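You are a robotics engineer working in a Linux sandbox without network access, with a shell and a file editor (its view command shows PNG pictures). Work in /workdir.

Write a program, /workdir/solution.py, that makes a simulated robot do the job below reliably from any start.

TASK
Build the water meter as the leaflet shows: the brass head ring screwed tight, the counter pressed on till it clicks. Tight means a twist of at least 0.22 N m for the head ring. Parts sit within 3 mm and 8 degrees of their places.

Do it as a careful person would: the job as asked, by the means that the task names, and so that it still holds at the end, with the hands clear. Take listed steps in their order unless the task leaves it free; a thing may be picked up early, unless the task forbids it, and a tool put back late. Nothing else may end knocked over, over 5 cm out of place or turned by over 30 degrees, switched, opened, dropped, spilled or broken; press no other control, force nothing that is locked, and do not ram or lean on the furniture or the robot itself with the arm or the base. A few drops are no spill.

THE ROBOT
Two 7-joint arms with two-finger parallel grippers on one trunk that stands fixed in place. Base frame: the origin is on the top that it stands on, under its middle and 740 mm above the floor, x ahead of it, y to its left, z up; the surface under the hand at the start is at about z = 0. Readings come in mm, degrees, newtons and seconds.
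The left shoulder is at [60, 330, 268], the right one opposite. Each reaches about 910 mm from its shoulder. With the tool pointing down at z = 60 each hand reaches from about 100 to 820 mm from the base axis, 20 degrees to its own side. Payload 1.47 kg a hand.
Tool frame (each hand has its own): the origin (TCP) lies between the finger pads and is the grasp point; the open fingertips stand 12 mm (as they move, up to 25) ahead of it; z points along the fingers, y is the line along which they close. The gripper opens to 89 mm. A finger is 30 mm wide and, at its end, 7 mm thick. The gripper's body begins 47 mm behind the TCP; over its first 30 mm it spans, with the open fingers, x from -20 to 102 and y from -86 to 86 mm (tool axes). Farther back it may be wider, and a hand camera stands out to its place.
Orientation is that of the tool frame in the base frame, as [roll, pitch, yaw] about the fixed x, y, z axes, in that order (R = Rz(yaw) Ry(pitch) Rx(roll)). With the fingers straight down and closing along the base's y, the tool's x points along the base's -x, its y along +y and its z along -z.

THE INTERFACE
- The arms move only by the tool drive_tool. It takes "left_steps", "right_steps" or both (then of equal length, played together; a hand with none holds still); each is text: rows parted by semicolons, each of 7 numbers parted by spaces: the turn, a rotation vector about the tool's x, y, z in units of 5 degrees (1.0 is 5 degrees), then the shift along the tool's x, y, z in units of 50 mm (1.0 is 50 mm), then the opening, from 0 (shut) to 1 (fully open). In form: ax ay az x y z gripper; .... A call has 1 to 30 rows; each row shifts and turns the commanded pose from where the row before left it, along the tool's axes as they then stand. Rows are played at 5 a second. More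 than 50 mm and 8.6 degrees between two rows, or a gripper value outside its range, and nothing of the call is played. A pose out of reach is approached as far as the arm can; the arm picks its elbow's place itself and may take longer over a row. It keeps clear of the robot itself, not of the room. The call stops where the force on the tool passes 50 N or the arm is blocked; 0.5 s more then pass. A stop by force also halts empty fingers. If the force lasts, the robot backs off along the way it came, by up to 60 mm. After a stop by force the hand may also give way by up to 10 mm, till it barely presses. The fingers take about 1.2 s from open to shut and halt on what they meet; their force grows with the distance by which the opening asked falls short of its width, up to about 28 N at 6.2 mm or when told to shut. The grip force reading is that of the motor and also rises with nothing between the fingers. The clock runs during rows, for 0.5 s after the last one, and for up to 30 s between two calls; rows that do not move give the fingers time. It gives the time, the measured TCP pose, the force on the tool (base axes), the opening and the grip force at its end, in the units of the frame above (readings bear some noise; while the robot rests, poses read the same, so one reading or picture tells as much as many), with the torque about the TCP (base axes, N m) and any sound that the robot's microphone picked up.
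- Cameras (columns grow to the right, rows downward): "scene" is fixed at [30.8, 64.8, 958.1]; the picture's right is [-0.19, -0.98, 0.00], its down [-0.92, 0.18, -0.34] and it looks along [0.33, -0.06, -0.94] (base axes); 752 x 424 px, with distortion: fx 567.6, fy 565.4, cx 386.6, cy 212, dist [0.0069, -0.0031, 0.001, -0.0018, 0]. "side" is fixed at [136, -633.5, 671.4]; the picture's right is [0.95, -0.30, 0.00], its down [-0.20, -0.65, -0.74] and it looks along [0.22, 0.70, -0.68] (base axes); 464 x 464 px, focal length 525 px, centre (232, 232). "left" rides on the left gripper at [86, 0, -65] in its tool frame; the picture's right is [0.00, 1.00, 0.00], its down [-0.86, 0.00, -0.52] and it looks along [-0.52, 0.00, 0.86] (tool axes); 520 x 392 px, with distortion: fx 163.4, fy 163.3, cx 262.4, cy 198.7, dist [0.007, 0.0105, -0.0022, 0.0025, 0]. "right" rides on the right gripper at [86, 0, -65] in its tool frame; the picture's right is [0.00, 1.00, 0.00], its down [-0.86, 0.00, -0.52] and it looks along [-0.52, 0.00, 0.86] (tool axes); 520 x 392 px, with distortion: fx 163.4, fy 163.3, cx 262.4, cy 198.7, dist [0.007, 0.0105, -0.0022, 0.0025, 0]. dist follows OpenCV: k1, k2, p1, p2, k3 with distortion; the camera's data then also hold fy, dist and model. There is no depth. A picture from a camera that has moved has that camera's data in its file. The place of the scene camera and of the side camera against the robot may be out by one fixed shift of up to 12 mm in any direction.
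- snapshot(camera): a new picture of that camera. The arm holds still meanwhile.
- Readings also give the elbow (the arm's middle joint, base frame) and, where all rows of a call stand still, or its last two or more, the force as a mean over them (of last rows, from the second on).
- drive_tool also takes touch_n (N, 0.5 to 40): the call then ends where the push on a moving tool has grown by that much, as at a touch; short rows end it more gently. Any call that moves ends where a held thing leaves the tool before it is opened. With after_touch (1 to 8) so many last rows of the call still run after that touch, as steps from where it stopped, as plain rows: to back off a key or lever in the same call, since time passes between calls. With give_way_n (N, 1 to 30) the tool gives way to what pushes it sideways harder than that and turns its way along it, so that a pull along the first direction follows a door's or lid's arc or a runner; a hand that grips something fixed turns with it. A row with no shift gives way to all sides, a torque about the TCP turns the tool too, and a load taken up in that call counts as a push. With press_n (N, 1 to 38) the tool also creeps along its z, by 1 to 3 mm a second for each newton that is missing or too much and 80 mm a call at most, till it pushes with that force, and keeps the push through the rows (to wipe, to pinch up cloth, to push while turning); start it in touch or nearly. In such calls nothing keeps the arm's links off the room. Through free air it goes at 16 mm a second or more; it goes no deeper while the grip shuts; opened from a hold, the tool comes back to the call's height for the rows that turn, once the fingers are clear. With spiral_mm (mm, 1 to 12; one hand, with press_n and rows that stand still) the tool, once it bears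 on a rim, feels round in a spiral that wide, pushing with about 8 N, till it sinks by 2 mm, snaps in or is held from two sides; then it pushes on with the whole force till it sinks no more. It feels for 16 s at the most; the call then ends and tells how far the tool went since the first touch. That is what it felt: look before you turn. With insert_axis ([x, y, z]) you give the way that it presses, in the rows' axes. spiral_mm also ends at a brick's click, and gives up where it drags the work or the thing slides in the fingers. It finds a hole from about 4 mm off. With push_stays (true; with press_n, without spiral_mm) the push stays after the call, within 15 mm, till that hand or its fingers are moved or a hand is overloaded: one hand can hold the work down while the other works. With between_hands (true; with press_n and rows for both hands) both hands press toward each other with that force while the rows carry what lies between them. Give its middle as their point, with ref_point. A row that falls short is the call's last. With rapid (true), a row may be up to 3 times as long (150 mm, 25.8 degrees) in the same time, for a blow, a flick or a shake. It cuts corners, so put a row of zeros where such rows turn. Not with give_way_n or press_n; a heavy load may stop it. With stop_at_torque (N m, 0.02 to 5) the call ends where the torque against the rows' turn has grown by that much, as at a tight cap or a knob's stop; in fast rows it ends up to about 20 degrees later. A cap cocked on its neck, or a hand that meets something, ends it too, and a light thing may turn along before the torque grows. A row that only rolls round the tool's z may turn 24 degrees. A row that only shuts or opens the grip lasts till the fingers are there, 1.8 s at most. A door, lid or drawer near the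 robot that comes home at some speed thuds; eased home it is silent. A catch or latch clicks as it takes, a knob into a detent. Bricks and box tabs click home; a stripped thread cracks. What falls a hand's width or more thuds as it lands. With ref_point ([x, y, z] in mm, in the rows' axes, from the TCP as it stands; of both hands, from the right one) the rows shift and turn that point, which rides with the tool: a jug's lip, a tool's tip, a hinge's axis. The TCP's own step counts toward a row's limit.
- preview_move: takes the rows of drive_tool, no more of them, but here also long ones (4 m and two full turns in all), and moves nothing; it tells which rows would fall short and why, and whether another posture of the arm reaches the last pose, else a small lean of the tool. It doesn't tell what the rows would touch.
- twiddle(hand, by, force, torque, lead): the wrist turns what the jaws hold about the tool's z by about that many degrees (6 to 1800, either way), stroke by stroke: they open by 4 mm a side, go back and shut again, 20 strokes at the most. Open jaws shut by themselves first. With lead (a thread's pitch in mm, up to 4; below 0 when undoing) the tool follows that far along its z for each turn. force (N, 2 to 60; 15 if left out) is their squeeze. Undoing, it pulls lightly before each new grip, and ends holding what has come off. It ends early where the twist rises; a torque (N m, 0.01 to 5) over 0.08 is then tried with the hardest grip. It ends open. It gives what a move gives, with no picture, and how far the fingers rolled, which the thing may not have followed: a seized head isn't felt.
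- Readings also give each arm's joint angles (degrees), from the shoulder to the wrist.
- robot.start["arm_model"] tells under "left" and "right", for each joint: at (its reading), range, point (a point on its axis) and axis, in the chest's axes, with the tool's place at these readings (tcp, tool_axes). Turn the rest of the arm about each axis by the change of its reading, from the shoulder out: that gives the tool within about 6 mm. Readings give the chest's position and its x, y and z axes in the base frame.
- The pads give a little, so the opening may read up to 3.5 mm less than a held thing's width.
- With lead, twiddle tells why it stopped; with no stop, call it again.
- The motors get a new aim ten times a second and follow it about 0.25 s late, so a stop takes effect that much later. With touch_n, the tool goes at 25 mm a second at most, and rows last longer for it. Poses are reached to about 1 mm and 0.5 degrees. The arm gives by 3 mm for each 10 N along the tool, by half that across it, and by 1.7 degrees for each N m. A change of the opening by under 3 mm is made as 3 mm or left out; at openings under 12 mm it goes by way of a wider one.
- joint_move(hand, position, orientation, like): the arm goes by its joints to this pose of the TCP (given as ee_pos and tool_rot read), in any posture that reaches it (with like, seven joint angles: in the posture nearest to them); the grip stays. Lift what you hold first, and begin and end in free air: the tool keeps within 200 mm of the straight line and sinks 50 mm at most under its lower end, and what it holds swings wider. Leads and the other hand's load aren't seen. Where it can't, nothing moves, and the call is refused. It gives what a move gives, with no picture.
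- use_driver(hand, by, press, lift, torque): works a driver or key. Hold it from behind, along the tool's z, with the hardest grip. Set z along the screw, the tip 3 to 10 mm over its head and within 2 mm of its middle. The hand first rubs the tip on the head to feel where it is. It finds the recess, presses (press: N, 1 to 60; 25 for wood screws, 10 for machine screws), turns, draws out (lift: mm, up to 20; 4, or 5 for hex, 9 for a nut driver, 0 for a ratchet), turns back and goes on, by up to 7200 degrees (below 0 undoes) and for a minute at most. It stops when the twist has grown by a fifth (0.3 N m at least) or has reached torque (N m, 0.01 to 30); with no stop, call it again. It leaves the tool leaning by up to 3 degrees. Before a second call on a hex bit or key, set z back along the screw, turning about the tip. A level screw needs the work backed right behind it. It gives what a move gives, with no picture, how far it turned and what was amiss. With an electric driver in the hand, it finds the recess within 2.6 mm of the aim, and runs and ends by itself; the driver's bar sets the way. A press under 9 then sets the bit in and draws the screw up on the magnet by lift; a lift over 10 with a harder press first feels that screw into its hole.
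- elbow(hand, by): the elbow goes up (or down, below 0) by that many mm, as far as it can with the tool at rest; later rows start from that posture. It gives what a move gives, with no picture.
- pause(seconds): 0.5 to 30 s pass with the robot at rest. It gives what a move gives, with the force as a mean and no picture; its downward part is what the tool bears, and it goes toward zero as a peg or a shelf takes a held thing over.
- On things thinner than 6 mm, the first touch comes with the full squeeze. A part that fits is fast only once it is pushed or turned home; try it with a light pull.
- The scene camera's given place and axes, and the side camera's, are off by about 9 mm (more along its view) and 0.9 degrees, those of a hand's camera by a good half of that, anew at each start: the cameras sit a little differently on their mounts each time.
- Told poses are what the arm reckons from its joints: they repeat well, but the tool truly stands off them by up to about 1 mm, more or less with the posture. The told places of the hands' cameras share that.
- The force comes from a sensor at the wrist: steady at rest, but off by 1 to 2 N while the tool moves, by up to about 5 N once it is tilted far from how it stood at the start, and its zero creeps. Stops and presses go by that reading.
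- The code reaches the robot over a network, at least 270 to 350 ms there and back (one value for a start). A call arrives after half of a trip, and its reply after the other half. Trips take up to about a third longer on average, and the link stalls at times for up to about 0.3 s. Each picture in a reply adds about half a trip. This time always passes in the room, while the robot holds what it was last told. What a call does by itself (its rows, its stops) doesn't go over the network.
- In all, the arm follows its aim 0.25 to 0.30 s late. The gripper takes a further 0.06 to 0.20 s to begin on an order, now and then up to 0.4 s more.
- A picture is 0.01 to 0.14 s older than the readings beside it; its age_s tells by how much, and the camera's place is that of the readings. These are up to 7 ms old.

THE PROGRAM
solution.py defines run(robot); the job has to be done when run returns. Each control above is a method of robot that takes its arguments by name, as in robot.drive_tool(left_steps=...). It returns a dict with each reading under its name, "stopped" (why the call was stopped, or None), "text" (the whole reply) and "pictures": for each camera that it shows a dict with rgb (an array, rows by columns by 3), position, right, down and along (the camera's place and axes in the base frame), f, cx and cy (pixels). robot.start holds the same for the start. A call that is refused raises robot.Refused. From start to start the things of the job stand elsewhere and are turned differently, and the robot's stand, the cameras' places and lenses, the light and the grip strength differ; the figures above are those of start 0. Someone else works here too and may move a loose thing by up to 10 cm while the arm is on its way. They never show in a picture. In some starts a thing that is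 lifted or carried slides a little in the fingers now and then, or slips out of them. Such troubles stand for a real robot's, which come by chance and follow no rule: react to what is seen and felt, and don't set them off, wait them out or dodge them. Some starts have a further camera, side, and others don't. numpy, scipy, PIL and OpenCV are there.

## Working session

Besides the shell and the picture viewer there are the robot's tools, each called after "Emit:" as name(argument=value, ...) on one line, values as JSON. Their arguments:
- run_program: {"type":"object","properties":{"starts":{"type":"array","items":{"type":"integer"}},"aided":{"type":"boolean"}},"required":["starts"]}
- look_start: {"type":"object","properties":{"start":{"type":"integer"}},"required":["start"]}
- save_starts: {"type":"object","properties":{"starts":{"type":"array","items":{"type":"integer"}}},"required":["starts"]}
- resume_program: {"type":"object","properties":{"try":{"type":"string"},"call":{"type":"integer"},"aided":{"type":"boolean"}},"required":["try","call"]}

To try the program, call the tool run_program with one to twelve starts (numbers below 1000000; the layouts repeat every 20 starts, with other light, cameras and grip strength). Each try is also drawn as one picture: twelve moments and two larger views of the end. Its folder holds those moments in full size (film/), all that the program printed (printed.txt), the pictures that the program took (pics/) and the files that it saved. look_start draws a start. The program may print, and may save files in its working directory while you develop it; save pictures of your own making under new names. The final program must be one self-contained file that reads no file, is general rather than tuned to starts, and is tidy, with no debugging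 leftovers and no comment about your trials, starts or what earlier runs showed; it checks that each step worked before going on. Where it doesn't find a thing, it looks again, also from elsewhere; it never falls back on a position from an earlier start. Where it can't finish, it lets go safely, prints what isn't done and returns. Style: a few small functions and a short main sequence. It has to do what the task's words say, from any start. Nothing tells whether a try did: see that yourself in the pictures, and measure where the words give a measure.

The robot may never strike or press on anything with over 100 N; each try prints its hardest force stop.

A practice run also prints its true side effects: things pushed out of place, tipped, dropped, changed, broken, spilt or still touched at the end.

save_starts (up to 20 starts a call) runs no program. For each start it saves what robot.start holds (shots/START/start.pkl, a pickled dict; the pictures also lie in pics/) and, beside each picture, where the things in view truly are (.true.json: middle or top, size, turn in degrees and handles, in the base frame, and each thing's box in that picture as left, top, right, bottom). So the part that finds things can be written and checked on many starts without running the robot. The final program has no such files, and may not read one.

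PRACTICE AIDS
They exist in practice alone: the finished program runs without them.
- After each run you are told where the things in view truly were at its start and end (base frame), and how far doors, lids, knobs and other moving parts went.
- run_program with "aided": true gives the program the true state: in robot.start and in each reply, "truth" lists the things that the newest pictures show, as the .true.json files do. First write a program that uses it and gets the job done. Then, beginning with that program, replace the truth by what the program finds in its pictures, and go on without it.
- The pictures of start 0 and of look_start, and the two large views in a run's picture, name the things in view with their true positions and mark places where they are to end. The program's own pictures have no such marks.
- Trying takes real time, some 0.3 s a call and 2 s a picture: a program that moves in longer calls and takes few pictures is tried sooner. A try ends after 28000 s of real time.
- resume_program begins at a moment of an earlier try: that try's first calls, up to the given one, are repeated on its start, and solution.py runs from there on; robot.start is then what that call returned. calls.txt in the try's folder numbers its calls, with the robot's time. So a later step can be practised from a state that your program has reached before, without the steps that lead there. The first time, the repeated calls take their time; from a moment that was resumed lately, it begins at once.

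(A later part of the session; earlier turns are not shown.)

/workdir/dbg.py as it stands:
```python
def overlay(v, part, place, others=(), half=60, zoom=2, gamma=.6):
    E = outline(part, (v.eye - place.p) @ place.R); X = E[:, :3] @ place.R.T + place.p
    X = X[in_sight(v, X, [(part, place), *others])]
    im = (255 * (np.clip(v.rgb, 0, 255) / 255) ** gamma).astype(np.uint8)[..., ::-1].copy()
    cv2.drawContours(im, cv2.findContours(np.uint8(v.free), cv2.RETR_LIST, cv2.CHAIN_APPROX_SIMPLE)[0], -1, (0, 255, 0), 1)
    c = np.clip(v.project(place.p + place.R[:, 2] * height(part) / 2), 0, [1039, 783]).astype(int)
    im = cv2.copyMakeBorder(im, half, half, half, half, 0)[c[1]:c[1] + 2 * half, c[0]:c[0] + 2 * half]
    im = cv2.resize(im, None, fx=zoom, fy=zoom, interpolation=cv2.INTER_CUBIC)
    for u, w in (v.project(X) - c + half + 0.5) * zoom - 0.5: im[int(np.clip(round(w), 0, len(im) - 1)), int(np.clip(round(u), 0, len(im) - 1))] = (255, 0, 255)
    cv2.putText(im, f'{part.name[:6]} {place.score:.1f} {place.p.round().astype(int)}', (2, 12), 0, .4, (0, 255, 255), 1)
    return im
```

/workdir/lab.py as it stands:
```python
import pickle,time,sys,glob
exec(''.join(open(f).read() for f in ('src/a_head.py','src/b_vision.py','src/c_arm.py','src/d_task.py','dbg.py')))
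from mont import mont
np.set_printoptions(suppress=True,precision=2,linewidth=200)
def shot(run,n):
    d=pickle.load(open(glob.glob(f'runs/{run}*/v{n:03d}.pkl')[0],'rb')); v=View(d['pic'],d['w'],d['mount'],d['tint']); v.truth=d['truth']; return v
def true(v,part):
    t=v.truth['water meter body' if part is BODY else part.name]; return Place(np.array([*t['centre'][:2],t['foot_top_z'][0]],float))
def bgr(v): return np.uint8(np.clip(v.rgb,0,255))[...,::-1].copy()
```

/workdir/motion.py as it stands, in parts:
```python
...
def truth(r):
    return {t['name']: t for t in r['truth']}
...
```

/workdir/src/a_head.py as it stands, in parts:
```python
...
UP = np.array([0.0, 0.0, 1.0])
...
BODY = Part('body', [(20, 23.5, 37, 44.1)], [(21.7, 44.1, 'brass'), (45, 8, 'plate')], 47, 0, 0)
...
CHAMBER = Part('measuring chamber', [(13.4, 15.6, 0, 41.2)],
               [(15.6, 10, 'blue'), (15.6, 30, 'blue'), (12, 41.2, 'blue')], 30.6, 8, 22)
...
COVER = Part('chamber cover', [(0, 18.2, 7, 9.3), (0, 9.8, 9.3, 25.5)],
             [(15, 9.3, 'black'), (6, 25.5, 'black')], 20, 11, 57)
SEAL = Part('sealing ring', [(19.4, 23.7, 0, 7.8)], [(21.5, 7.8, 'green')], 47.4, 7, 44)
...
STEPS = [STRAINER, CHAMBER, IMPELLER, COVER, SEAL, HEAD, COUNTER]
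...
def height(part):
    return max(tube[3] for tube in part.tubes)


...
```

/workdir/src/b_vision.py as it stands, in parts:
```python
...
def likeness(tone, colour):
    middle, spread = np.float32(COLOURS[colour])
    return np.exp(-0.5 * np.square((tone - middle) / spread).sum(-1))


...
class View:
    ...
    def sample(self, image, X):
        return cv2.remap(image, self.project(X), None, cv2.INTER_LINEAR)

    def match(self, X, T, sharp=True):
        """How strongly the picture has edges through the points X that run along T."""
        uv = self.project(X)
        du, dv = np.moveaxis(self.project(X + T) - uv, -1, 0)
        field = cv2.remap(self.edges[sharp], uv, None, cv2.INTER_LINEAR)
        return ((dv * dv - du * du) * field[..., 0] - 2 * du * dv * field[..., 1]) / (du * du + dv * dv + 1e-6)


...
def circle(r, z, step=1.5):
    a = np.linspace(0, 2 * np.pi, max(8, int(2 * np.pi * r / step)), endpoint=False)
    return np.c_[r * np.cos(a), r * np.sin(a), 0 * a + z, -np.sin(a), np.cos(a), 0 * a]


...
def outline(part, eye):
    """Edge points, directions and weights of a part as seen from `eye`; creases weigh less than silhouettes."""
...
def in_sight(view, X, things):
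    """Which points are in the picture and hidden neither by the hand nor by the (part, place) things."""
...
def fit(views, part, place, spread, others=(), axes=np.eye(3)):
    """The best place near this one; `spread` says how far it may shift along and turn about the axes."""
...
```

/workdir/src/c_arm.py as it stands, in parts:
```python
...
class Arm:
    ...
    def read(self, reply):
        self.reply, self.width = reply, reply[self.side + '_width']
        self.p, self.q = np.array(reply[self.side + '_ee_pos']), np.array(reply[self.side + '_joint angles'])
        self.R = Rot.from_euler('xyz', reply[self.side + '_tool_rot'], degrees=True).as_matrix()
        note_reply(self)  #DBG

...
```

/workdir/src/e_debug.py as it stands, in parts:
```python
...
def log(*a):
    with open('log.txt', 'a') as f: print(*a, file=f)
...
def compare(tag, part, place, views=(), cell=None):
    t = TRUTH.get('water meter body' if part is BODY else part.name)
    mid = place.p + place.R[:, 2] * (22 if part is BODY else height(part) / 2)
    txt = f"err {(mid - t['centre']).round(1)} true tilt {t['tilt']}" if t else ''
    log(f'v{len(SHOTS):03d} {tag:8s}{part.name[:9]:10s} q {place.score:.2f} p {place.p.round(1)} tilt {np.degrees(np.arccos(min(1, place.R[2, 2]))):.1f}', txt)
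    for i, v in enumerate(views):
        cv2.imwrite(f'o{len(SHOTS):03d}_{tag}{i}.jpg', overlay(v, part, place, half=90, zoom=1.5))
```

View /workdir/tmp/a.png

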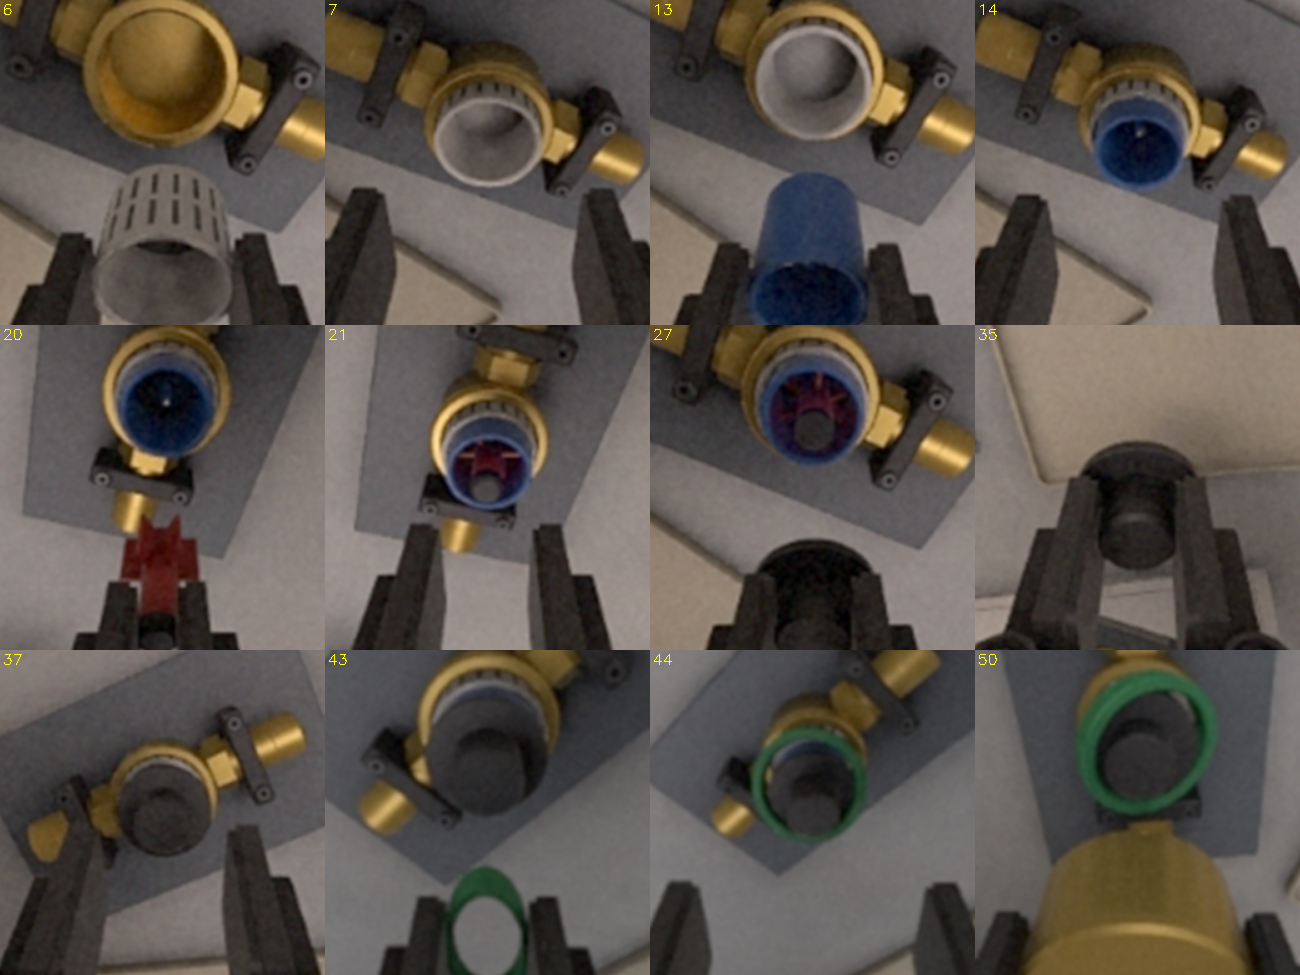

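```bash
cd /workdir && grep -v -E "survey|tilted|free|approach" runs/032_start2/log.txt | cut -c1-140 | sed 's/true tilt/tt/' | head -90; echo; grep -v -E "survey|tilted|free|still" runs/032_start9/log.txt | cut -c1-140| sed 's/true tilt/tt/'
```

```text
mount left [ 3.85  6.28 -0.62 -0.07 -0.01 -0.33] [-0.01  0.08]
mount right [-2.99  2.42 11.29 -0.03 -0.14  0.19] [0.   0.06]
v001 find    strainer   q 1.61 p [270.  210.4   3. ] tilt 0.0 err [-1.   0.4 -2.4] tt 0
v003 level   strainer   q 1.49 p [270.4 210.2   4.7] tilt 0.0 err [-0.6  0.2 -0.6] tt 0
v003 still   strainer   q 1.49 p [270.4 210.2   4.7] tilt 0.0 err [-0.6  0.2 -0.6] tt 0
v003 still   strainer   q 1.49 p [270.3 210.3   4.7] tilt 0.0 err [-0.7  0.3 -0.6] tt 0
down [-0.3 -0.   0.1]
v004 still   strainer   q 1.36 p [270.1 210.2   4.7] tilt 0.0 err [-0.9  0.2 -0.6] tt 0
v005 same    strainer   q 1.14 p [270.1 210.5  69.3] tilt 0.0 err [-0.8  0.5 -0.1] tt 0
v005 slid    strainer   q 1.38 p [268.6 211.3  67.3] tilt 0.6 err [-2.2  1.2 -2.1] tt 0
v006 same    strainer   q 0.90 p [248.4 -33.   58.6] tilt 0.0 err [-0.7  1.  -0.7] tt 0
v006 slid    strainer   q 0.97 p [248.4 -32.8  59.2] tilt 0.7 err [-0.5  0.9 -0.1] tt 0
v006 stack   body       q 1.54 p [267.6 -63.7   0. ] tilt 0.0 err [0.6 0.3 0. ] tt 0
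   miss 29.9
   * 101.5 left [267.1 -64.2  91.3] w 36.7 F [-0.1, 0.0, 0.4] {'stopped': "stopped in row 6 (left hand): touch
   miss 21.5
   * 105.8 left [266.7 -62.9  69.4] w 36.7 F [-0.1, 0.0, 0.7] {'stopped': 'stopped in row 3 (left hand): it sank and bears again, or is held
   miss -0.4
v007 seated  strainer   q 0.44 p [265.8 -60.6  17.1] tilt 0.0 err [-1.2  3.4 -3.3] tt 0
v008 find    measuring  q 0.92 p [315.9  78.3   3. ] tilt 0.0 err [-1.1  1.3 -2.4] tt 0
v010 level   measuring  q 0.73 p [316.8  80.5  -0.6] tilt 0.0 err [-0.2  3.5 -6. ] tt 0
v010 still   measuring  q 1.54 p [322.2  86.3  -0.6] tilt 9.8 err [ 3.1  6.5 -6.3] tt 0
v010 still   measuring  q 0.76 p [318.1  86.2  -0.6] tilt 9.8 err [-0.9  6.4 -6.3] tt 0
down [ 0.2 -0.1 -0.2]
v011 still   measuring  q 0.81 p [316.5  88.5  -0.6] tilt 9.8 err [-2.6  8.7 -6.3] tt 0
STUCK the measuring chamber has moved
v012 find    measuring  q 0.88 p [316.1  78.2   3. ] tilt 0.0 err [-0.9  1.2 -2.4] tt 0
v014 level   measuring  q 0.72 p [316.8  80.4   0.7] tilt 0.0 err [-0.2  3.4 -4.7] tt 0
v014 still   measuring  q 1.50 p [323.2  86.5   1. ] tilt 11.4 err [ 3.6  6.3 -4.8] tt 0
v014 still   measuring  q 0.70 p [319.4  86.3   1. ] tilt 11.4 err [-0.2  6.2 -4.8] tt 0
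down [ 0.1 -0.3 -0.4]
v015 still   measuring  q 0.75 p [318.5  87.6   1. ] tilt 11.4 err [-1.   7.4 -4.8] tt 0
v016 same    measuring  q 0.56 p [318.8  85.4  69.8] tilt 11.4 err [-2.8  4.3 -4. ] tt 0
v016 slid    measuring  q 1.02 p [319.4  80.3  71. ] tilt 9.9 err [-2.8  0.7 -2.7] tt 0
v017 same    measuring  q 0.59 p [262.1 -24.   67.9] tilt 9.5 err [-2.3  1.4 -2.7] tt 1
v017 slid    measuring  q 0.75 p [263.  -26.   67.7] tilt 17.7 err [-2.3  4.6 -3.7] tt 1
v017 stack   body       q 0.83 p [267.4 -63.2   0. ] tilt 0.0 err [0.4 0.8 0. ] tt 0
   miss 36.0
   * 169.2 left [265.6 -60.5 104.4] w 31.1 F [0.4, 0.7, 0.0] {'stopped': "stopped in row 8 (left hand): touch
   miss 26.0
   * 179.4 left [264.5 -59.   78.3] w 31.1 F [1.5, -0.8, 0.9] {'stopped': 'stopped in row 3 (left hand): it sank and bears again, or is held
   miss -0.0
v018 seated  measuring  q 0.90 p [266.  -60.7  18.8] tilt 0.0 err [-1.   3.3 -3.6] tt 0
v019 find    impeller   q 1.35 p [91.  96.9  3. ] tilt 0.0 err [-0.  -1.1  2.4] tt 0
v021 level   impeller   q 1.47 p [91.3 97.8  0.2] tilt 0.0 err [ 0.3 -0.2 -0.4] tt 0
v021 still   impeller   q 1.22 p [91.9 98.4  0.2] tilt 0.0 err [ 0.9  0.4 -0.4] tt 0
v021 still   impeller   q 1.73 p [91.4 97.7  0.2] tilt 0.0 err [ 0.4 -0.3 -0.4] tt 0
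down [ 0.4 -0.1  0.1]
v022 still   impeller   q 1.34 p [91.4 97.9  0.2] tilt 0.0 err [ 0.4 -0.1 -0.4] tt 0
v023 same    impeller   q 0.85 p [91.1 98.1 77.4] tilt 0.7 err [ 0.1  0.1 -0.2] tt 0
v023 slid    impeller   q 0.71 p [91.4 98.  78. ] tilt 2.2 err [ 0.2 -0.8  0.4] tt 0
v024 same    impeller   q 0.75 p [305.3 -76.9  77.9] tilt 0.9 err [0.2 0.2 0.3] tt 0
v024 slid    impeller   q 0.77 p [306.6 -77.4  75.9] tilt 1.0 err [ 1.7 -0.5 -1.7] tt 0
v024 stack   body       q 0.71 p [268.3 -65.3   0. ] tilt 0.0 err [ 1.3 -1.3  0. ] tt 0
   miss 42.4
   * 225.9 left [267.9 -65.6 108.6] w 10.9 F [0.6, 0.5, -0.3] {'stopped': "stopped in row 13 (left hand): touch
   miss 19.9
   miss -0.7
v025 seated  impeller   q 0.48 p [270.3 -63.6  24.9] tilt 0.0 err [ 1.3 -0.6 -1.7] tt 1
v026 find    chamber c  q 2.95 p [410.6 134.    3. ] tilt 0.0 err [ 1.6 -0.  -2.2] tt 0
v028 level   chamber c  q 2.33 p [409.1 134.5   4.8] tilt 0.0 err [ 0.1  0.5 -0.4] tt 0
v028 still   chamber c  q 2.38 p [409.2 134.6   4.8] tilt 0.0 err [ 0.2  0.6 -0.4] tt 0
v028 still   chamber c  q 2.33 p [409.  134.4   4.8] tilt 0.0 err [-0.   0.4 -0.4] tt 0
down [ 0.1  0.1 -0.2]
v029 still   chamber c  q 0.55 p [409.2 133.1   4.8] tilt 0.0 err [ 0.2 -0.9 -0.4] tt 0
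v030 same    chamber c  q 0.46 p [410.3 133.3  87.5] tilt 0.0 err [ 1.3 -0.7 -0.7] tt 1
v030 slid    chamber c  q 0.82 p [409.4 136.3  90.7] tilt 14.0 err [ 0.9 -0.7  2. ] tt 1
v031 same    chamber c  q 0.69 p [275.5 -26.1  88. ] tilt 0.6 err [0.5 0.9 1.8] tt 14
v031 slid    chamber c  q 0.83 p [274.8 -25.6  87.9] tilt 2.5 err [-0.3  0.8  1.7] tt 14
v031 stack   body       q 0.70 p [268.  -63.3   0. ] tilt 0.0 err [1.  0.7 0. ] tt 0
   miss 20.5
   * 288.1 left [269.  -58.  113.6] w 19.9 F [0.3, 0.5, 0.2] {'stopped': "stopped in row 3 (left hand): touch
   miss 20.1
   * 299.1 left [271.7 -55.9  99.1] w 19.6 F [0.2, 0.5, -0.2] {'stopped': 'stopped in row 3 (left hand): it sank and bears again, or is held
   miss 5.6
v032 same    chamber c  q 0.76 p [280.6 -27.4  88.2] tilt 0.4 err [0.6 0.6 1.9] tt 12
v032 slid    chamber c  q 0.84 p [280.3 -27.5  89. ] tilt 2.3 err [0.1 0.  2.7] tt 12
v032 stack   body       q 0.72 p [268.1 -63.8   0. ] tilt 0.0 err [1.1 0.2 0. ] tt 0
   miss 20.0
   * 308.4 left [270.9 -57.5  98.5] w 19.6 F [0.3, 0.9, 0.3] {'stopped': "stopped in row 10 (left hand): touch
   miss 5.0
   miss 1.2
v033 seated  chamber c  q 1.41 p [269.  -64.1  58.4] tilt 0.0 err [ 0.  -1.1  1.1] tt 0
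v034 find    sealing r  q 1.66 p [ 270.5 -258.9    3. ] tilt 0.0 err [-0.5 -0.9 -2.1] tt 0
v036 level   sealing r  q 1.66 p [ 270.5 -259.     4.6] tilt 0.0 err [-0.5 -1.  -0.5] tt 0
v036 still   sealing r  q 1.79 p [ 270.8 -259.4    4.6] tilt 0.0 err [-0.2 -1.4 -0.5] tt 0
v036 still   sealing r  q 1.62 p [ 270.9 -258.6    4.6] tilt 0.0 err [-0.1 -0.6 -0.5] tt 0
   * 358.9 right [ 271.5 -258.9   26.8] w 56.8 F [-0.8, 0.1, 0.8] {'stopped': "stopped in row 18 (right hand): touch
down [-0.1  0.6 -3. ]
v037 still   sealing r  q 1.86 p [ 269.5 -258.5    4.6] tilt 0.0 err [-1.5 -0.5 -0.5] tt 0

mount left [ 1.59 -0.91 -1.6  -0.29  0.11  0.15] [-0.01  0.01]
mount right [ 2.88 -4.61 -0.62  0.12  0.22  0.37] [-0.01  0.  ]
v001 find    strainer   q 1.48 p [ 81.4 106.8   3. ] tilt 0.0 err [ 0.4 -1.2  2.6] tt 0
approach left lean 18 clutter 0.27220094 0.6359118 price 439.30511474609375 [ 0. -0. -1.] room [52.32]
v003 level   strainer   q 1.51 p [ 81.1 107.7   0.2] tilt 0.0 err [ 0.1 -0.3 -0.2] tt 0
down [-0.1 -0.1 -0.2]
v005 same    strainer   q 0.71 p [ 80.9 108.6  70.2] tilt 0.7 err [-0.1  0.6  0.8] tt 0
v005 slid    strainer   q 0.84 p [ 82.  101.5  66.3] tilt 4.8 err [ 0.7 -5.1 -3.2] tt 0
v006 same    strainer   q 0.96 p [ 252.9 -121.    59.1] tilt 0.9 err [ 1.   0.9 -0.2] tt 0
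v006 slid    strainer   q 1.13 p [ 252.8 -119.3   57.1] tilt 1.0 err [ 0.8  2.6 -2.3] tt 0
v006 stack   body       q 1.49 p [ 262.9 -160.     0. ] tilt 0.0 err [0.9 0.  0. ] tt 0
   miss 29.1
   * 109.1 left [ 263.3 -159.8   69. ] w 36.5 F [0.3, -0.1, 0.3] {'stopped': "stopped in row 17 (left hand): touch
   miss -0.4
   miss -0.4
v007 seated  strainer   q 0.53 p [ 260.4 -157.9   18.2] tilt 0.0 err [-2.6  3.1 -2.1] tt 0
v008 find    measuring  q 0.92 p [220.6  71.    3. ] tilt 0.0 err [ 0.6  2.  -2.4] tt 0
approach left lean 0 clutter 0.19142978 0.490646 price -162.8553466796875 [-0.  0. -1.] room [102.02]
v010 level   measuring  q 0.80 p [220.   70.3   4.7] tilt 0.0 err [ 0.   1.3 -0.7] tt 0
down [-0.2  0.2 -0.4]
v012 same    measuring  q 1.42 p [219.8  71.4  69.4] tilt 0.3 err [-0.2  1.4  0. ] tt 0
v012 slid    measuring  q 1.55 p [220.1  70.6  66.7] tilt 13.7 err [-1.6  5.2 -3.3] tt 0
v013 same    measuring  q 1.19 p [ 249.6 -121.4   67.9] tilt 0.8 err [-0.4  2.5 -0.5] tt 0
v013 slid    measuring  q 1.45 p [ 249.4 -121.2   66.4] tilt 2.1 err [-0.9  3.5 -2. ] tt 0
v013 stack   body       q 0.65 p [ 262.6 -159.7    0. ] tilt 0.0 err [0.6 0.3 0. ] tt 0
   miss 37.4
   * 152.6 left [ 263.2 -161.7  108.3] w 30.8 F [-0.2, 0.1, 0.1] {'stopped': "stopped in row 7 (left hand): touch
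   miss 28.6
   * 157.8 left [ 262.  -160.4   78.8] w 30.8 F [0.2, -0.2, 0.0] {'stopped': 'stopped in row 3 (left hand): it sank and bears again, or is h
   miss -0.9
v014 seated  measuring  q 0.72 p [ 261.4 -158.    20.1] tilt 0.0 err [-0.6  3.  -2.3] tt 0
v015 find    impeller   q 1.78 p [173.   38.2   3. ] tilt 0.0 err [-0.   1.2 -2.6] tt 0
approach left lean 0 clutter 0.22574915 0.48835278 price -2.1587166171470926 [ 0.  0. -1.] room [104.64]
v017 level   impeller   q 1.44 p [173.1  37.    5. ] tilt 0.0 err [ 0.1 -0.  -0.6] tt 0
down [-0.2 -0.1 -0.2]
v019 same    impeller   q 1.10 p [173.3  37.2  77.8] tilt 0.7 err [ 0.3  0.3 -0.8] tt 1
v019 slid    impeller   q 1.11 p [173.3  37.5  77. ] tilt 1.1 err [ 0.3  0.8 -1.6] tt 1
v020 same    impeller   q 1.06 p [ 255.6 -120.5   78.2] tilt 1.2 err [ 0.7  0.5 -0.4] tt 0
v020 slid    impeller   q 1.12 p [ 255.3 -118.2   77.6] tilt 2.5 err [ 0.6  2.  -1. ] tt 0
v020 stack   body       q 0.54 p [ 261.7 -158.7    0. ] tilt 0.0 err [-0.3  1.3  0. ] tt 0
   miss 41.8
   * 199.7 left [ 261.8 -159.3  125.2] w 10.6 F [0.1, -0.3, 0.2] {'stopped': "stopped in row 6 (left hand): touch
   miss 35.7
   * 210.2 left [ 263.1 -162.7   89.5] w 10.6 F [0.2, -0.1, 0.4] {'stopped': 'stopped in row 3 (left hand): it sank and bears again, or is h
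   miss -0.0
v021 seated  impeller   q 0.35 p [ 262.5 -159.4   25.9] tilt 0.0 err [ 0.5  1.6 -0.7] tt 1
v022 find    chamber c  q 2.22 p [283.6  16.8   3. ] tilt 0.0 err [-0.4  1.8 -2.2] tt 0
approach left lean 0 clutter 0.67338395 0.7944946 price 560.0759887695312 [-0.  0. -1.] room [115.06]
v024 level   chamber c  q 0.50 p [285.1  15.7  -0.9] tilt 0.0 err [ 1.1  0.7 -6.2] tt 0
down [-0.2 -0.7  0.4]
v026 same    chamber c  q 0.51 p [282.   16.1  87.2] tilt 13.6 err [ 0.9  1.1 -0.4] tt 0
v026 slid    chamber c  q 0.79 p [276.8  19.   87.3] tilt 33.6 err [-0.2  2.5 -2.1] tt 0
v027 same    chamber c  q 0.76 p [ 244.4 -130.5   88.7] tilt 8.8 err [ 0.1  0.5 -2.7] tt 33
v027 slid    chamber c  q 0.81 p [ 245.7 -130.    90.7] tilt 8.8 err [ 1.3  1.2 -0.7] tt 33
v027 stack   body       q 0.46 p [ 262.1 -159.9    0. ] tilt 0.0 err [0.1 0.1 0. ] tt 0
   miss 19.9
   * 251.5 left [ 256.6 -147.7  113.7] w 20.1 F [0.6, -0.5, 0.1] {'stopped': "stopped in row 4 (left hand): touch
   miss 17.8
   miss 16.8
v028 same    chamber c  q 0.88 p [ 245.8 -131.    88.3] tilt 8.6 err [ 0.4  2.  -3.1] tt 33
v028 slid    chamber c  q 1.07 p [ 245.5 -133.2   94.3] tilt 12.7 err [-0.9  1.5  2.7] tt 33
v028 stack   body       q 0.53 p [ 262.2 -160.1    0. ] tilt 0.0 err [ 0.2 -0.1  0. ] tt 0
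   miss 20.2
   * 278.0 left [ 256.3 -147.5  113.7] w 20.1 F [0.2, 0.0, 0.7] {'stopped': "stopped in row 4 (left hand): touch
   miss 17.5
   miss 16.6
v029 same    chamber c  q 0.92 p [ 247.4 -131.1   88.8] tilt 8.7 err [ 1.1  1.8 -3.6] tt 32
v029 slid    chamber c  q 0.95 p [ 248.  -132.1   91.8] tilt 9.7 err [ 1.2  1.7 -0.6] tt 32
v029 stack   body       q 0.52 p [ 262.5 -160.2    0. ] tilt 0.0 err [ 0.5 -0.2  0. ] tt 0
   miss 20.1
   * 305.5 left [ 254.9 -148.3  113.5] w 20.1 F [0.6, 0.2, 0.8] {'stopped': "stopped in row 4 (left hand): touch
   miss 17.4
   * 314.8 left [ 250.7 -147.9  100.5] w 20.1 F [0.5, 1.2, 1.3] {'stopped': 'stopped in row 3 (left hand): it sank and bears again, or is he
   miss 4.4
v030 seated  chamber c  q 1.76 p [ 262.6 -161.2   57.5] tilt 0.0 err [0.6 0.8 0.3] tt 0
v031 find    sealing r  q 1.27 p [  56.3 -422.7    3. ] tilt 0.0 err [ 0.3 -1.7  2.9] tt 0
STUCK a place is out of reach
v032 find    sealing r  q 1.37 p [  56.1 -422.5    3. ] tilt 0.0 err [ 0.1 -1.5  2.9] tt 0
STUCK a place is out of reach
v033 find    sealing r  q 1.39 p [  56.1 -422.5    3. ] tilt 0.0 err [ 0.1 -1.5  2.9] tt 0
STUCK a place is out of reach
```

```bash
cd /workdir && cat > ti.py <<'EOF'
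exec(open('lab.py').read())
ims=[]
for run,n,part in [('032_start2',9,CHAMBER),('032_start2',10,CHAMBER),('032_start2',11,CHAMBER),('032_start2',12,CHAMBER),('032_start11',13,CHAMBER),('032_start11',14,CHAMBER),
   ('032_start9',23,COVER),('032_start9',24,COVER),('032_start9',25,COVER),('032_start9',26,COVER),('032_start11',35,COVER),('032_start11',37,COVER)]:
    v=shot(run,n); pl=true(v,part)
    r=np.linalg.norm(v.eye-pl.p); half=int(32*330/r)
    im=overlay(v,part,pl,half=half,zoom=330/2/half,gamma=.5); ims.append(cv2.resize(im,(330,330)))
cv2.imwrite('tmp/a.png',np.vstack([np.hstack(ims[i:i+4]) for i in range(0,len(ims),4)]))
EOF
python ti.py
```

```text
(no output)
```

View /workdir/tmp/a.png

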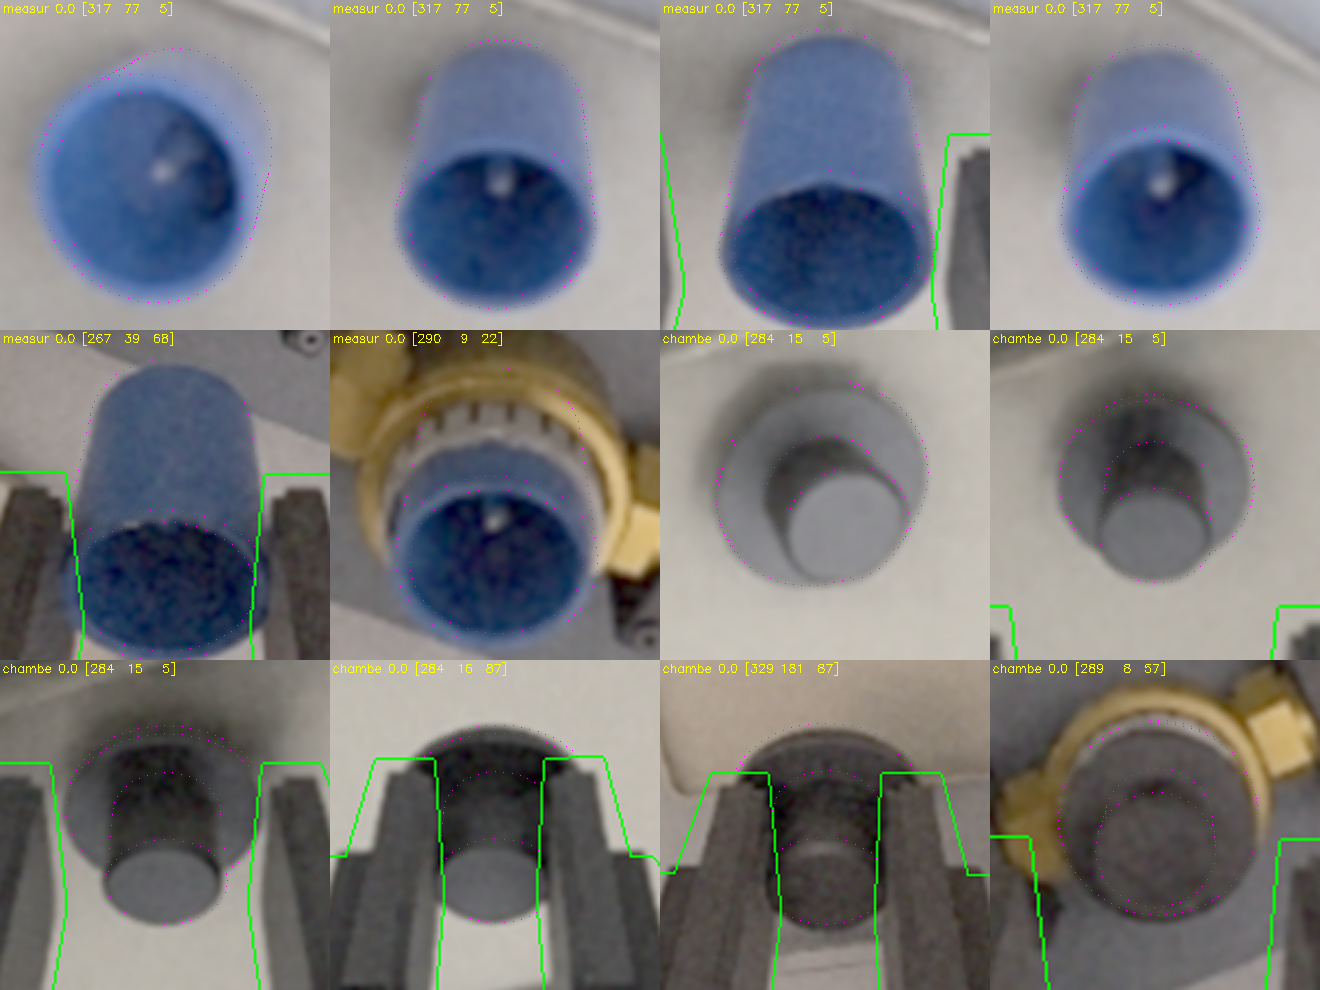

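```bash
cd /workdir && cat > data.py <<'EOF'
exec(open('lab.py').read())
ALL=[BODY]+STEPS
def tname(p): return 'water meter body' if p is BODY else p.name
def cases(runs):
    """yields (tag, view, part, place, others, kind)"""
    for run in runs:
        for f in sorted(glob.glob(f'runs/{run}/v*.pkl')):
            n=int(f[-7:-4]); v=shot(run,n); v.tag=f'{run}:{n}'
            T={p.name:v.truth[tname(p)] for p in ALL if tname(p) in v.truth}
            pl={p.name:true(v,p) for p in ALL if p.name in T}
            b=pl.get('body')
            for p in ALL:
                if p.name not in T or T[p.name]['tilt']>1: continue
                P=pl[p.name]; d=np.hypot(*(P.p-v.tcp)[:2])
                if d>75: continue
                local=(P.p-v.tcp)@v.tool
                if b is not None and np.hypot(*(P.p-b.p)[:2])<4 and abs(P.p[2]-p.seat)<5: kind='stack'
                elif P.p[2]>30:
                    kind='hand'
                    if p is SEAL: continue
                elif v.tcp[2]<P.p[2]+height(p)+25 and d<20: kind='between'
                else: kind='table'
                others=[(q,pl[q.name]) for q in ALL if q is not p and q.name in pl and np.hypot(*(pl[q.name].p-P.p)[:2])<80]
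                yield v,p,P,others,kind
RUNS=[r.split('/')[-1] for r in sorted(glob.glob('runs/03[02]_*'))]
EOF
cat > tj.py <<'EOF'
exec(open('data.py').read())
import collections
S=collections.defaultdict(list)
for v,p,P,others,kind in cases(RUNS):
    for r,z,c in p.colours:
        X=circle(r,z,2)[:,:3]+P.p; X=X[in_sight(v,X,[(p,P),*others])]
        if len(X)>3: S[p.name,r,z,c].append(np.median(v.sample(v.tone,X[None])[0],0))
for k,a in S.items():
    a=np.array(a); print(k,len(a),*[np.percentile(a[:,i],[2,15,50,85,98]).round(2) for i in range(4 if k[3]=='slots' else 3)])
EOF
python tj.py
```

```text
('strainer basket', 18.5, 14, 'slots') 58 [-0.75 -0.55 -0.28 -0.11 -0.01] [-0.51  0.02  0.05  0.19  0.23] [-0.66 -0.56 -0.09 -0.04 -0.01] [-2.42 -2.25 -1.93 -1.6  -1.33]
('strainer basket', 18.5, 22, 'slots') 59 [-0.77 -0.7  -0.34 -0.09 -0.01] [-0.39  0.02  0.05  0.19  0.23] [-0.62 -0.53 -0.09 -0.04 -0.01] [-2.43 -2.27 -1.93 -1.6  -1.27]
('strainer basket', 17.4, 33.3, 'white') 62 [-0.5  -0.33 -0.03  0.29  0.54] [-0.5  -0.    0.01  0.02  0.04] [-0.3  -0.03 -0.02  0.04  0.08]
('impeller', 5.4, 10, 'red') 37 [-2.2  -1.83 -1.56 -1.21 -0.16] [0.02 0.46 1.   1.27 1.35] [-0.23 -0.19 -0.1   0.1   0.37]
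('impeller', 5.4, 28, 'red') 38 [-2.4  -1.54 -1.12 -0.97 -0.85] [0.15 0.63 0.76 0.94 1.21] [-0.21 -0.16 -0.11  0.17  0.54]
('impeller', 2.5, 46.8, 'black') 38 [-2.15 -1.71 -0.97 -0.73 -0.56] [-0.03 -0.01 -0.    0.02  0.04] [0.04 0.05 0.07 0.09 0.1 ]
('body', 21.7, 44.1, 'brass') 38 [-0.78 -0.52 -0.21  0.03  0.26] [-0.52  0.17  0.2   0.22  0.23] [-0.8  -0.7  -0.64 -0.53 -0.48]
('body', 45, 8, 'plate') 49 [-0.92 -0.88 -0.77 -0.68 -0.6 ] [-0.05 -0.04 -0.04 -0.03 -0.02] [0.05 0.06 0.07 0.08 0.08]
('measuring chamber', 15.6, 10, 'blue') 67 [-0.85 -0.75 -0.7  -0.61 -0.33] [-0.29 -0.17 -0.08 -0.06 -0.02] [0.13 0.2  0.23 0.34 0.44]
('measuring chamber', 15.6, 30, 'blue') 78 [-0.97 -0.81 -0.62 -0.55 -0.35] [-0.36 -0.18 -0.12 -0.09 -0.04] [0.1  0.24 0.28 0.36 0.5 ]
('measuring chamber', 12, 41.2, 'blue') 77 [-1.99 -1.86 -1.68 -1.48 -1.24] [-0.95 -0.91 -0.85 -0.67  0.22] [0.72 0.77 0.83 0.97 1.02]
('chamber cover', 15, 9.3, 'black') 30 [-2.54 -2.14 -1.34 -1.02 -0.53] [-0.06  0.    0.01  0.03  0.04] [-0.06 -0.01  0.04  0.05  0.07]
('chamber cover', 6, 25.5, 'black') 39 [-1.83 -1.5  -1.3  -0.75 -0.38] [-0.01  0.    0.01  0.04  0.06] [-0.02  0.01  0.04  0.04  0.06]
('sealing ring', 21.5, 7.8, 'green') 13 [-0.77 -0.54 -0.39 -0.21 -0.12] [-0.89 -0.79 -0.66 -0.62 -0.56] [-0.55 -0.48 -0.43 -0.4  -0.4 ]
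('head ring', 16, 34.2, 'brass') 21 [-0.8  -0.53 -0.39 -0.26  0.62] [0.19 0.23 0.24 0.25 0.25] [-0.86 -0.82 -0.78 -0.73 -0.69]
('head ring', 24, 34.2, 'brass') 21 [-0.67 -0.46 -0.4  -0.16  0.56] [0.19 0.23 0.24 0.25 0.25] [-0.86 -0.84 -0.77 -0.72 -0.67]
('counter', 21.5, 8, 'teal') 2 [-0.75 -0.7  -0.56 -0.42 -0.37] [-0.3  -0.28 -0.22 -0.17 -0.14] [-0.06 -0.06 -0.06 -0.05 -0.05]
('counter', 21.5, 16, 'teal') 2 [-0.67 -0.63 -0.53 -0.43 -0.39] [-0.38 -0.36 -0.3  -0.24 -0.22] [-0.04 -0.04 -0.03 -0.03 -0.03]
('counter', 17, 24.4, 'white') 5 [0.21 0.25 0.33 0.43 0.48] [0.   0.   0.01 0.01 0.01] [-0.02 -0.02 -0.02 -0.02 -0.02]
```

```bash
cd /workdir && cat > tk.py <<'EOF'
exec(open('data.py').read())
import collections
MODE=[0,0]
def scorer(view, part, place, others):
    def visible(points):
        return points[in_sight(view, points[:, :3] @ place.R.T + place.p, [(part, place), *others])]
    E = visible(outline(part, (view.eye - place.p) @ place.R))
    spots = [(visible(circle(r, z, 4))[:, :3], colour) for r, z, colour in part.colours]
    spots = [(S, colour) for S, colour in spots if len(S) > 2]
    def score(p, R, sharp):
        if len(E) < 20 or not spots: return np.zeros(len(p))
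        Rt = R.transpose(0, 2, 1)
        edge = view.match(E[:, :3] @ Rt + p[:, None], E[:, 3:6] @ Rt, sharp) @ E[:, 6] / (E[:, 6].sum() + 8)
        hues = [likeness(view.sample(view.tone, S @ Rt + p[:, None]), colour).mean(1) for S, colour in spots]
        return (edge + (0.4 if sharp else 1)) * np.exp(MODE[sharp]*np.log(np.add(hues, 0.02)).mean(0))
    return score
S=collections.defaultdict(list); r0=np.random.default_rng(0)
modes=[(1,1),(.3,.3),(.3,0),(0,0)]
for v,p,P,others,kind in cases(RUNS):
    row=[]; st=P._replace(p=P.p+[*r0.normal(0,1.5,2),0])
    for m in modes:
        MODE[:]=m; f=fit([v],p,st,[2,2,0,0,0],others); e=(f.p-P.p)@v.tool; row.append([e[0],e[1],f.score])
    S[p.name[:9],kind].append(row)
for k in sorted(S):
    a=np.array(S[k]); print(f'{k[0]:10s}{k[1]:8s}{len(a):3d}',' | '.join(f'{a[:,i,0].mean():4.1f} rms {np.sqrt((a[:,i,:2]**2).sum(1).mean()):.1f} max {np.hypot(*a[:,i,:2].T).max():.1f} q {a[:,i,2].min():.2f} {np.median(a[:,i,2]):.2f}' for i in range(len(modes))))
EOF
time python tk.py
```

```text
body      stack    49 -0.7 rms 2.3 max 10.8 q 0.00 0.97 | -0.8 rms 2.1 max 6.2 q 0.00 1.46 | -0.6 rms 1.8 max 4.7 q 0.00 1.75 | -0.5 rms 2.0 max 6.2 q 0.00 1.76
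chamber c between   4 -0.1 rms 1.3 max 1.6 q 0.59 0.82 | -1.0 rms 1.1 max 1.4 q 1.50 1.60 | -1.0 rms 1.1 max 1.4 q 1.75 2.02 | -1.0 rms 1.1 max 1.4 q 1.75 2.02
chamber c hand      6  0.5 rms 2.1 max 3.2 q 0.38 0.53 | -1.0 rms 1.3 max 1.7 q 1.40 1.60 | -1.0 rms 1.2 max 1.7 q 2.12 2.23 | -1.0 rms 1.3 max 1.7 q 2.12 2.23
chamber c stack    18 -0.5 rms 1.9 max 5.3 q 0.76 1.70 | -0.7 rms 1.8 max 5.4 q 1.00 1.88 | -0.7 rms 1.8 max 5.4 q 1.08 1.96 | -0.8 rms 1.8 max 5.4 q 1.10 1.96
chamber c table    11  0.5 rms 2.2 max 4.9 q 0.46 1.71 | -0.6 rms 0.7 max 1.2 q 1.62 2.27 | -0.6 rms 0.7 max 1.2 q 2.12 2.70 | -0.6 rms 0.8 max 1.5 q 2.12 2.70
counter   table     5 -0.3 rms 0.5 max 0.7 q 1.35 2.27 | -0.3 rms 0.5 max 0.6 q 2.14 2.64 | -0.2 rms 0.5 max 0.6 q 2.42 2.89 | -0.2 rms 0.5 max 0.6 q 2.42 2.89
head ring between   2  0.1 rms 0.5 max 0.5 q 2.21 2.40 |  0.1 rms 0.5 max 0.5 q 2.24 2.44 |  0.1 rms 0.5 max 0.5 q 2.25 2.46 |  0.1 rms 0.5 max 0.5 q 2.25 2.46
head ring hand      9 -0.1 rms 0.7 max 0.9 q 1.46 2.01 | -0.1 rms 0.7 max 0.9 q 1.77 2.07 | -0.1 rms 0.7 max 0.9 q 1.93 2.11 | -0.1 rms 0.7 max 0.9 q 1.93 2.11
head ring stack     4 -0.3 rms 0.6 max 0.7 q 1.88 1.98 | -0.3 rms 0.6 max 0.7 q 2.01 2.15 | -0.3 rms 0.6 max 0.7 q 2.07 2.22 | -0.3 rms 0.6 max 0.7 q 2.07 2.22
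head ring table     6 -0.1 rms 1.3 max 2.1 q 1.10 2.22 | -0.1 rms 1.3 max 2.1 q 1.80 2.23 | -0.1 rms 1.3 max 2.1 q 2.19 2.25 | -0.1 rms 1.3 max 2.1 q 2.19 2.25
impeller  between   3 -0.1 rms 0.4 max 0.6 q 1.28 1.33 | -0.1 rms 0.4 max 0.6 q 1.58 1.74 | -0.1 rms 0.4 max 0.6 q 1.73 1.96 | -0.1 rms 0.4 max 0.6 q 1.74 1.96
impeller  hand      6 -0.7 rms 1.4 max 2.4 q 0.67 0.90 | -0.0 rms 0.6 max 1.0 q 1.05 1.22 | -0.0 rms 0.6 max 1.0 q 1.14 1.45 |  0.0 rms 0.6 max 1.0 q 1.14 1.45
impeller  stack    28 -0.3 rms 2.3 max 5.2 q 0.00 0.00 | -0.3 rms 2.0 max 5.1 q 0.00 0.00 | -0.1 rms 2.6 max 5.0 q 0.00 0.00 | -0.5 rms 2.4 max 4.8 q 0.00 0.00
impeller  table    21 -0.4 rms 2.3 max 7.6 q 0.06 1.28 |  0.4 rms 2.9 max 9.6 q 0.47 1.82 |  0.3 rms 2.8 max 9.7 q 1.18 2.06 |  0.5 rms 3.3 max 10.4 q 1.10 2.06
measuring between   4 -1.2 rms 1.3 max 1.6 q 1.03 1.08 | -0.8 rms 0.9 max 1.3 q 1.83 1.90 | -0.7 rms 0.9 max 1.3 q 2.36 2.42 | -0.7 rms 0.9 max 1.3 q 2.36 2.42
measuring hand      6 -1.0 rms 1.3 max 2.0 q 0.96 1.29 | -0.8 rms 1.1 max 1.7 q 1.65 2.01 | -0.7 rms 1.0 max 1.6 q 2.05 2.49 | -0.7 rms 1.0 max 1.6 q 2.05 2.49
measuring stack    34 -1.3 rms 3.1 max 7.1 q 0.00 0.22 | -0.8 rms 2.5 max 4.6 q 0.00 0.75 | -0.6 rms 2.3 max 4.7 q 0.00 1.15 |  0.0 rms 2.6 max 7.7 q 0.00 1.27
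measuring table    51 -1.1 rms 1.5 max 3.6 q 0.54 0.74 | -0.5 rms 0.8 max 2.6 q 1.17 1.52 | -0.5 rms 0.8 max 2.3 q 1.41 2.08 | -0.2 rms 0.5 max 1.2 q 1.96 2.19
sealing r between   2 -1.6 rms 1.7 max 2.2 q 1.14 1.49 | -1.5 rms 1.6 max 1.9 q 1.30 1.64 | -1.4 rms 1.5 max 1.7 q 1.39 1.72 | -1.4 rms 1.5 max 1.7 q 1.39 1.72
sealing r stack    11 -0.2 rms 2.3 max 4.3 q 0.00 0.00 |  0.8 rms 2.4 max 3.9 q 0.00 0.00 | -0.7 rms 2.8 max 5.8 q 0.00 0.00 | -0.8 rms 3.4 max 6.3 q 0.00 0.00
sealing r table     9 -0.4 rms 1.0 max 1.7 q 1.48 1.62 | -0.6 rms 1.1 max 1.9 q 1.65 1.85 | -0.6 rms 1.1 max 1.9 q 1.68 1.93 | -1.0 rms 1.3 max 2.1 q 1.89 2.06
strainer  between   5 -0.5 rms 0.6 max 0.9 q 0.75 1.12 | -0.5 rms 0.6 max 0.9 q 1.51 1.60 | -0.5 rms 0.6 max 0.9 q 1.84 1.89 | -0.5 rms 0.6 max 0.9 q 1.84 1.89
strainer  hand     12 -0.5 rms 0.9 max 1.4 q 0.72 0.93 | -0.3 rms 0.8 max 1.5 q 1.18 1.32 | -0.3 rms 0.8 max 1.5 q 1.38 1.53 | -0.3 rms 0.8 max 1.5 q 1.38 1.53
strainer  stack    40 -2.1 rms 3.4 max 7.2 q 0.00 0.29 | -1.2 rms 2.6 max 6.1 q 0.00 0.85 | -1.2 rms 2.6 max 7.5 q 0.00 1.40 | -0.2 rms 2.4 max 5.2 q 0.00 1.51
strainer  table    15 -0.2 rms 0.4 max 0.6 q 1.29 1.49 | -0.2 rms 0.3 max 0.5 q 1.72 1.87 | -0.2 rms 0.3 max 0.6 q 1.87 2.09 | -0.1 rms 0.3 max 0.5 q 1.81 2.09
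real	1m19.947s
user	1m19.402s
sys	0m1.246s
```

```bash
cd /workdir && cat > tl.py <<'EOF'
exec(open('data.py').read())
import collections
C=collections.defaultdict(list)
for v,p,P,others,kind in cases(RUNS):
    if (kind in('table','between') or (p is BODY and v.truth.get('strainer basket',{'foot_top_z':[0]})['foot_top_z'][0] not in (19,20,21)) ) and np.hypot(*(P.p-v.tcp)[:2])<70: C[p.name].append((v,P,others))
# response of single circles over (r,z), averaged over views, per part
for p in ALL:
    cs=C[p.name][:24]; print(p.name,len(cs))
    for inner,outer,low,high in p.tubes:
        for r,z in ((outer,high),(outer,low),(inner,high)):
            if not r: continue
            dr=np.arange(-2,2.01,.2); dz=np.arange(-2.4,2.41,.2); M=np.zeros((2,len(dr),len(dz))); N=np.zeros(2)
            for v,P,others in cs:
                E=circle(r,z); E=E[in_sight(v,E[:,:3]+P.p,[(p,P),*others])]
                if not len(E): continue
                rad=E[:,:3]*[1,1,0]/r
                X=(E[:,:3]+P.p+dr[:,None,None,None]*rad+dz[None,:,None,None]*UP).reshape(-1,len(E),3)
                m=v.match(X,E[:,3:]).reshape(len(dr),len(dz),-1)
                near=(rad@(v.eye-P.p))>0
                M[0]+=m[...,near].sum(-1); M[1]+=m[...,~near].sum(-1); N+=near.sum(),(~near).sum()
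            T=M.sum(0)/max(N.sum(),1); i,j=np.unravel_index(T.argmax(),T.shape)
            print(f'  ({r},{z}) -> ({r+dr[i]:.1f},{z+dz[j]:.1f}) {T[10,12]:.2f}->{T.max():.2f} n {N}', 'near dr %.1f %.2f far dr %.1f %.2f'%(dr[M[0,:,12].argmax()],M[0,:,12].max()/max(N[0],1),dr[M[1,:,12].argmax()],M[1,:,12].max()/max(N[1],1)))
EOF
time python tl.py
```

```text
bash:  4518 Killed                     python tl.py

real	0m24.652s
user	0m13.059s
sys	0m6.151s
```

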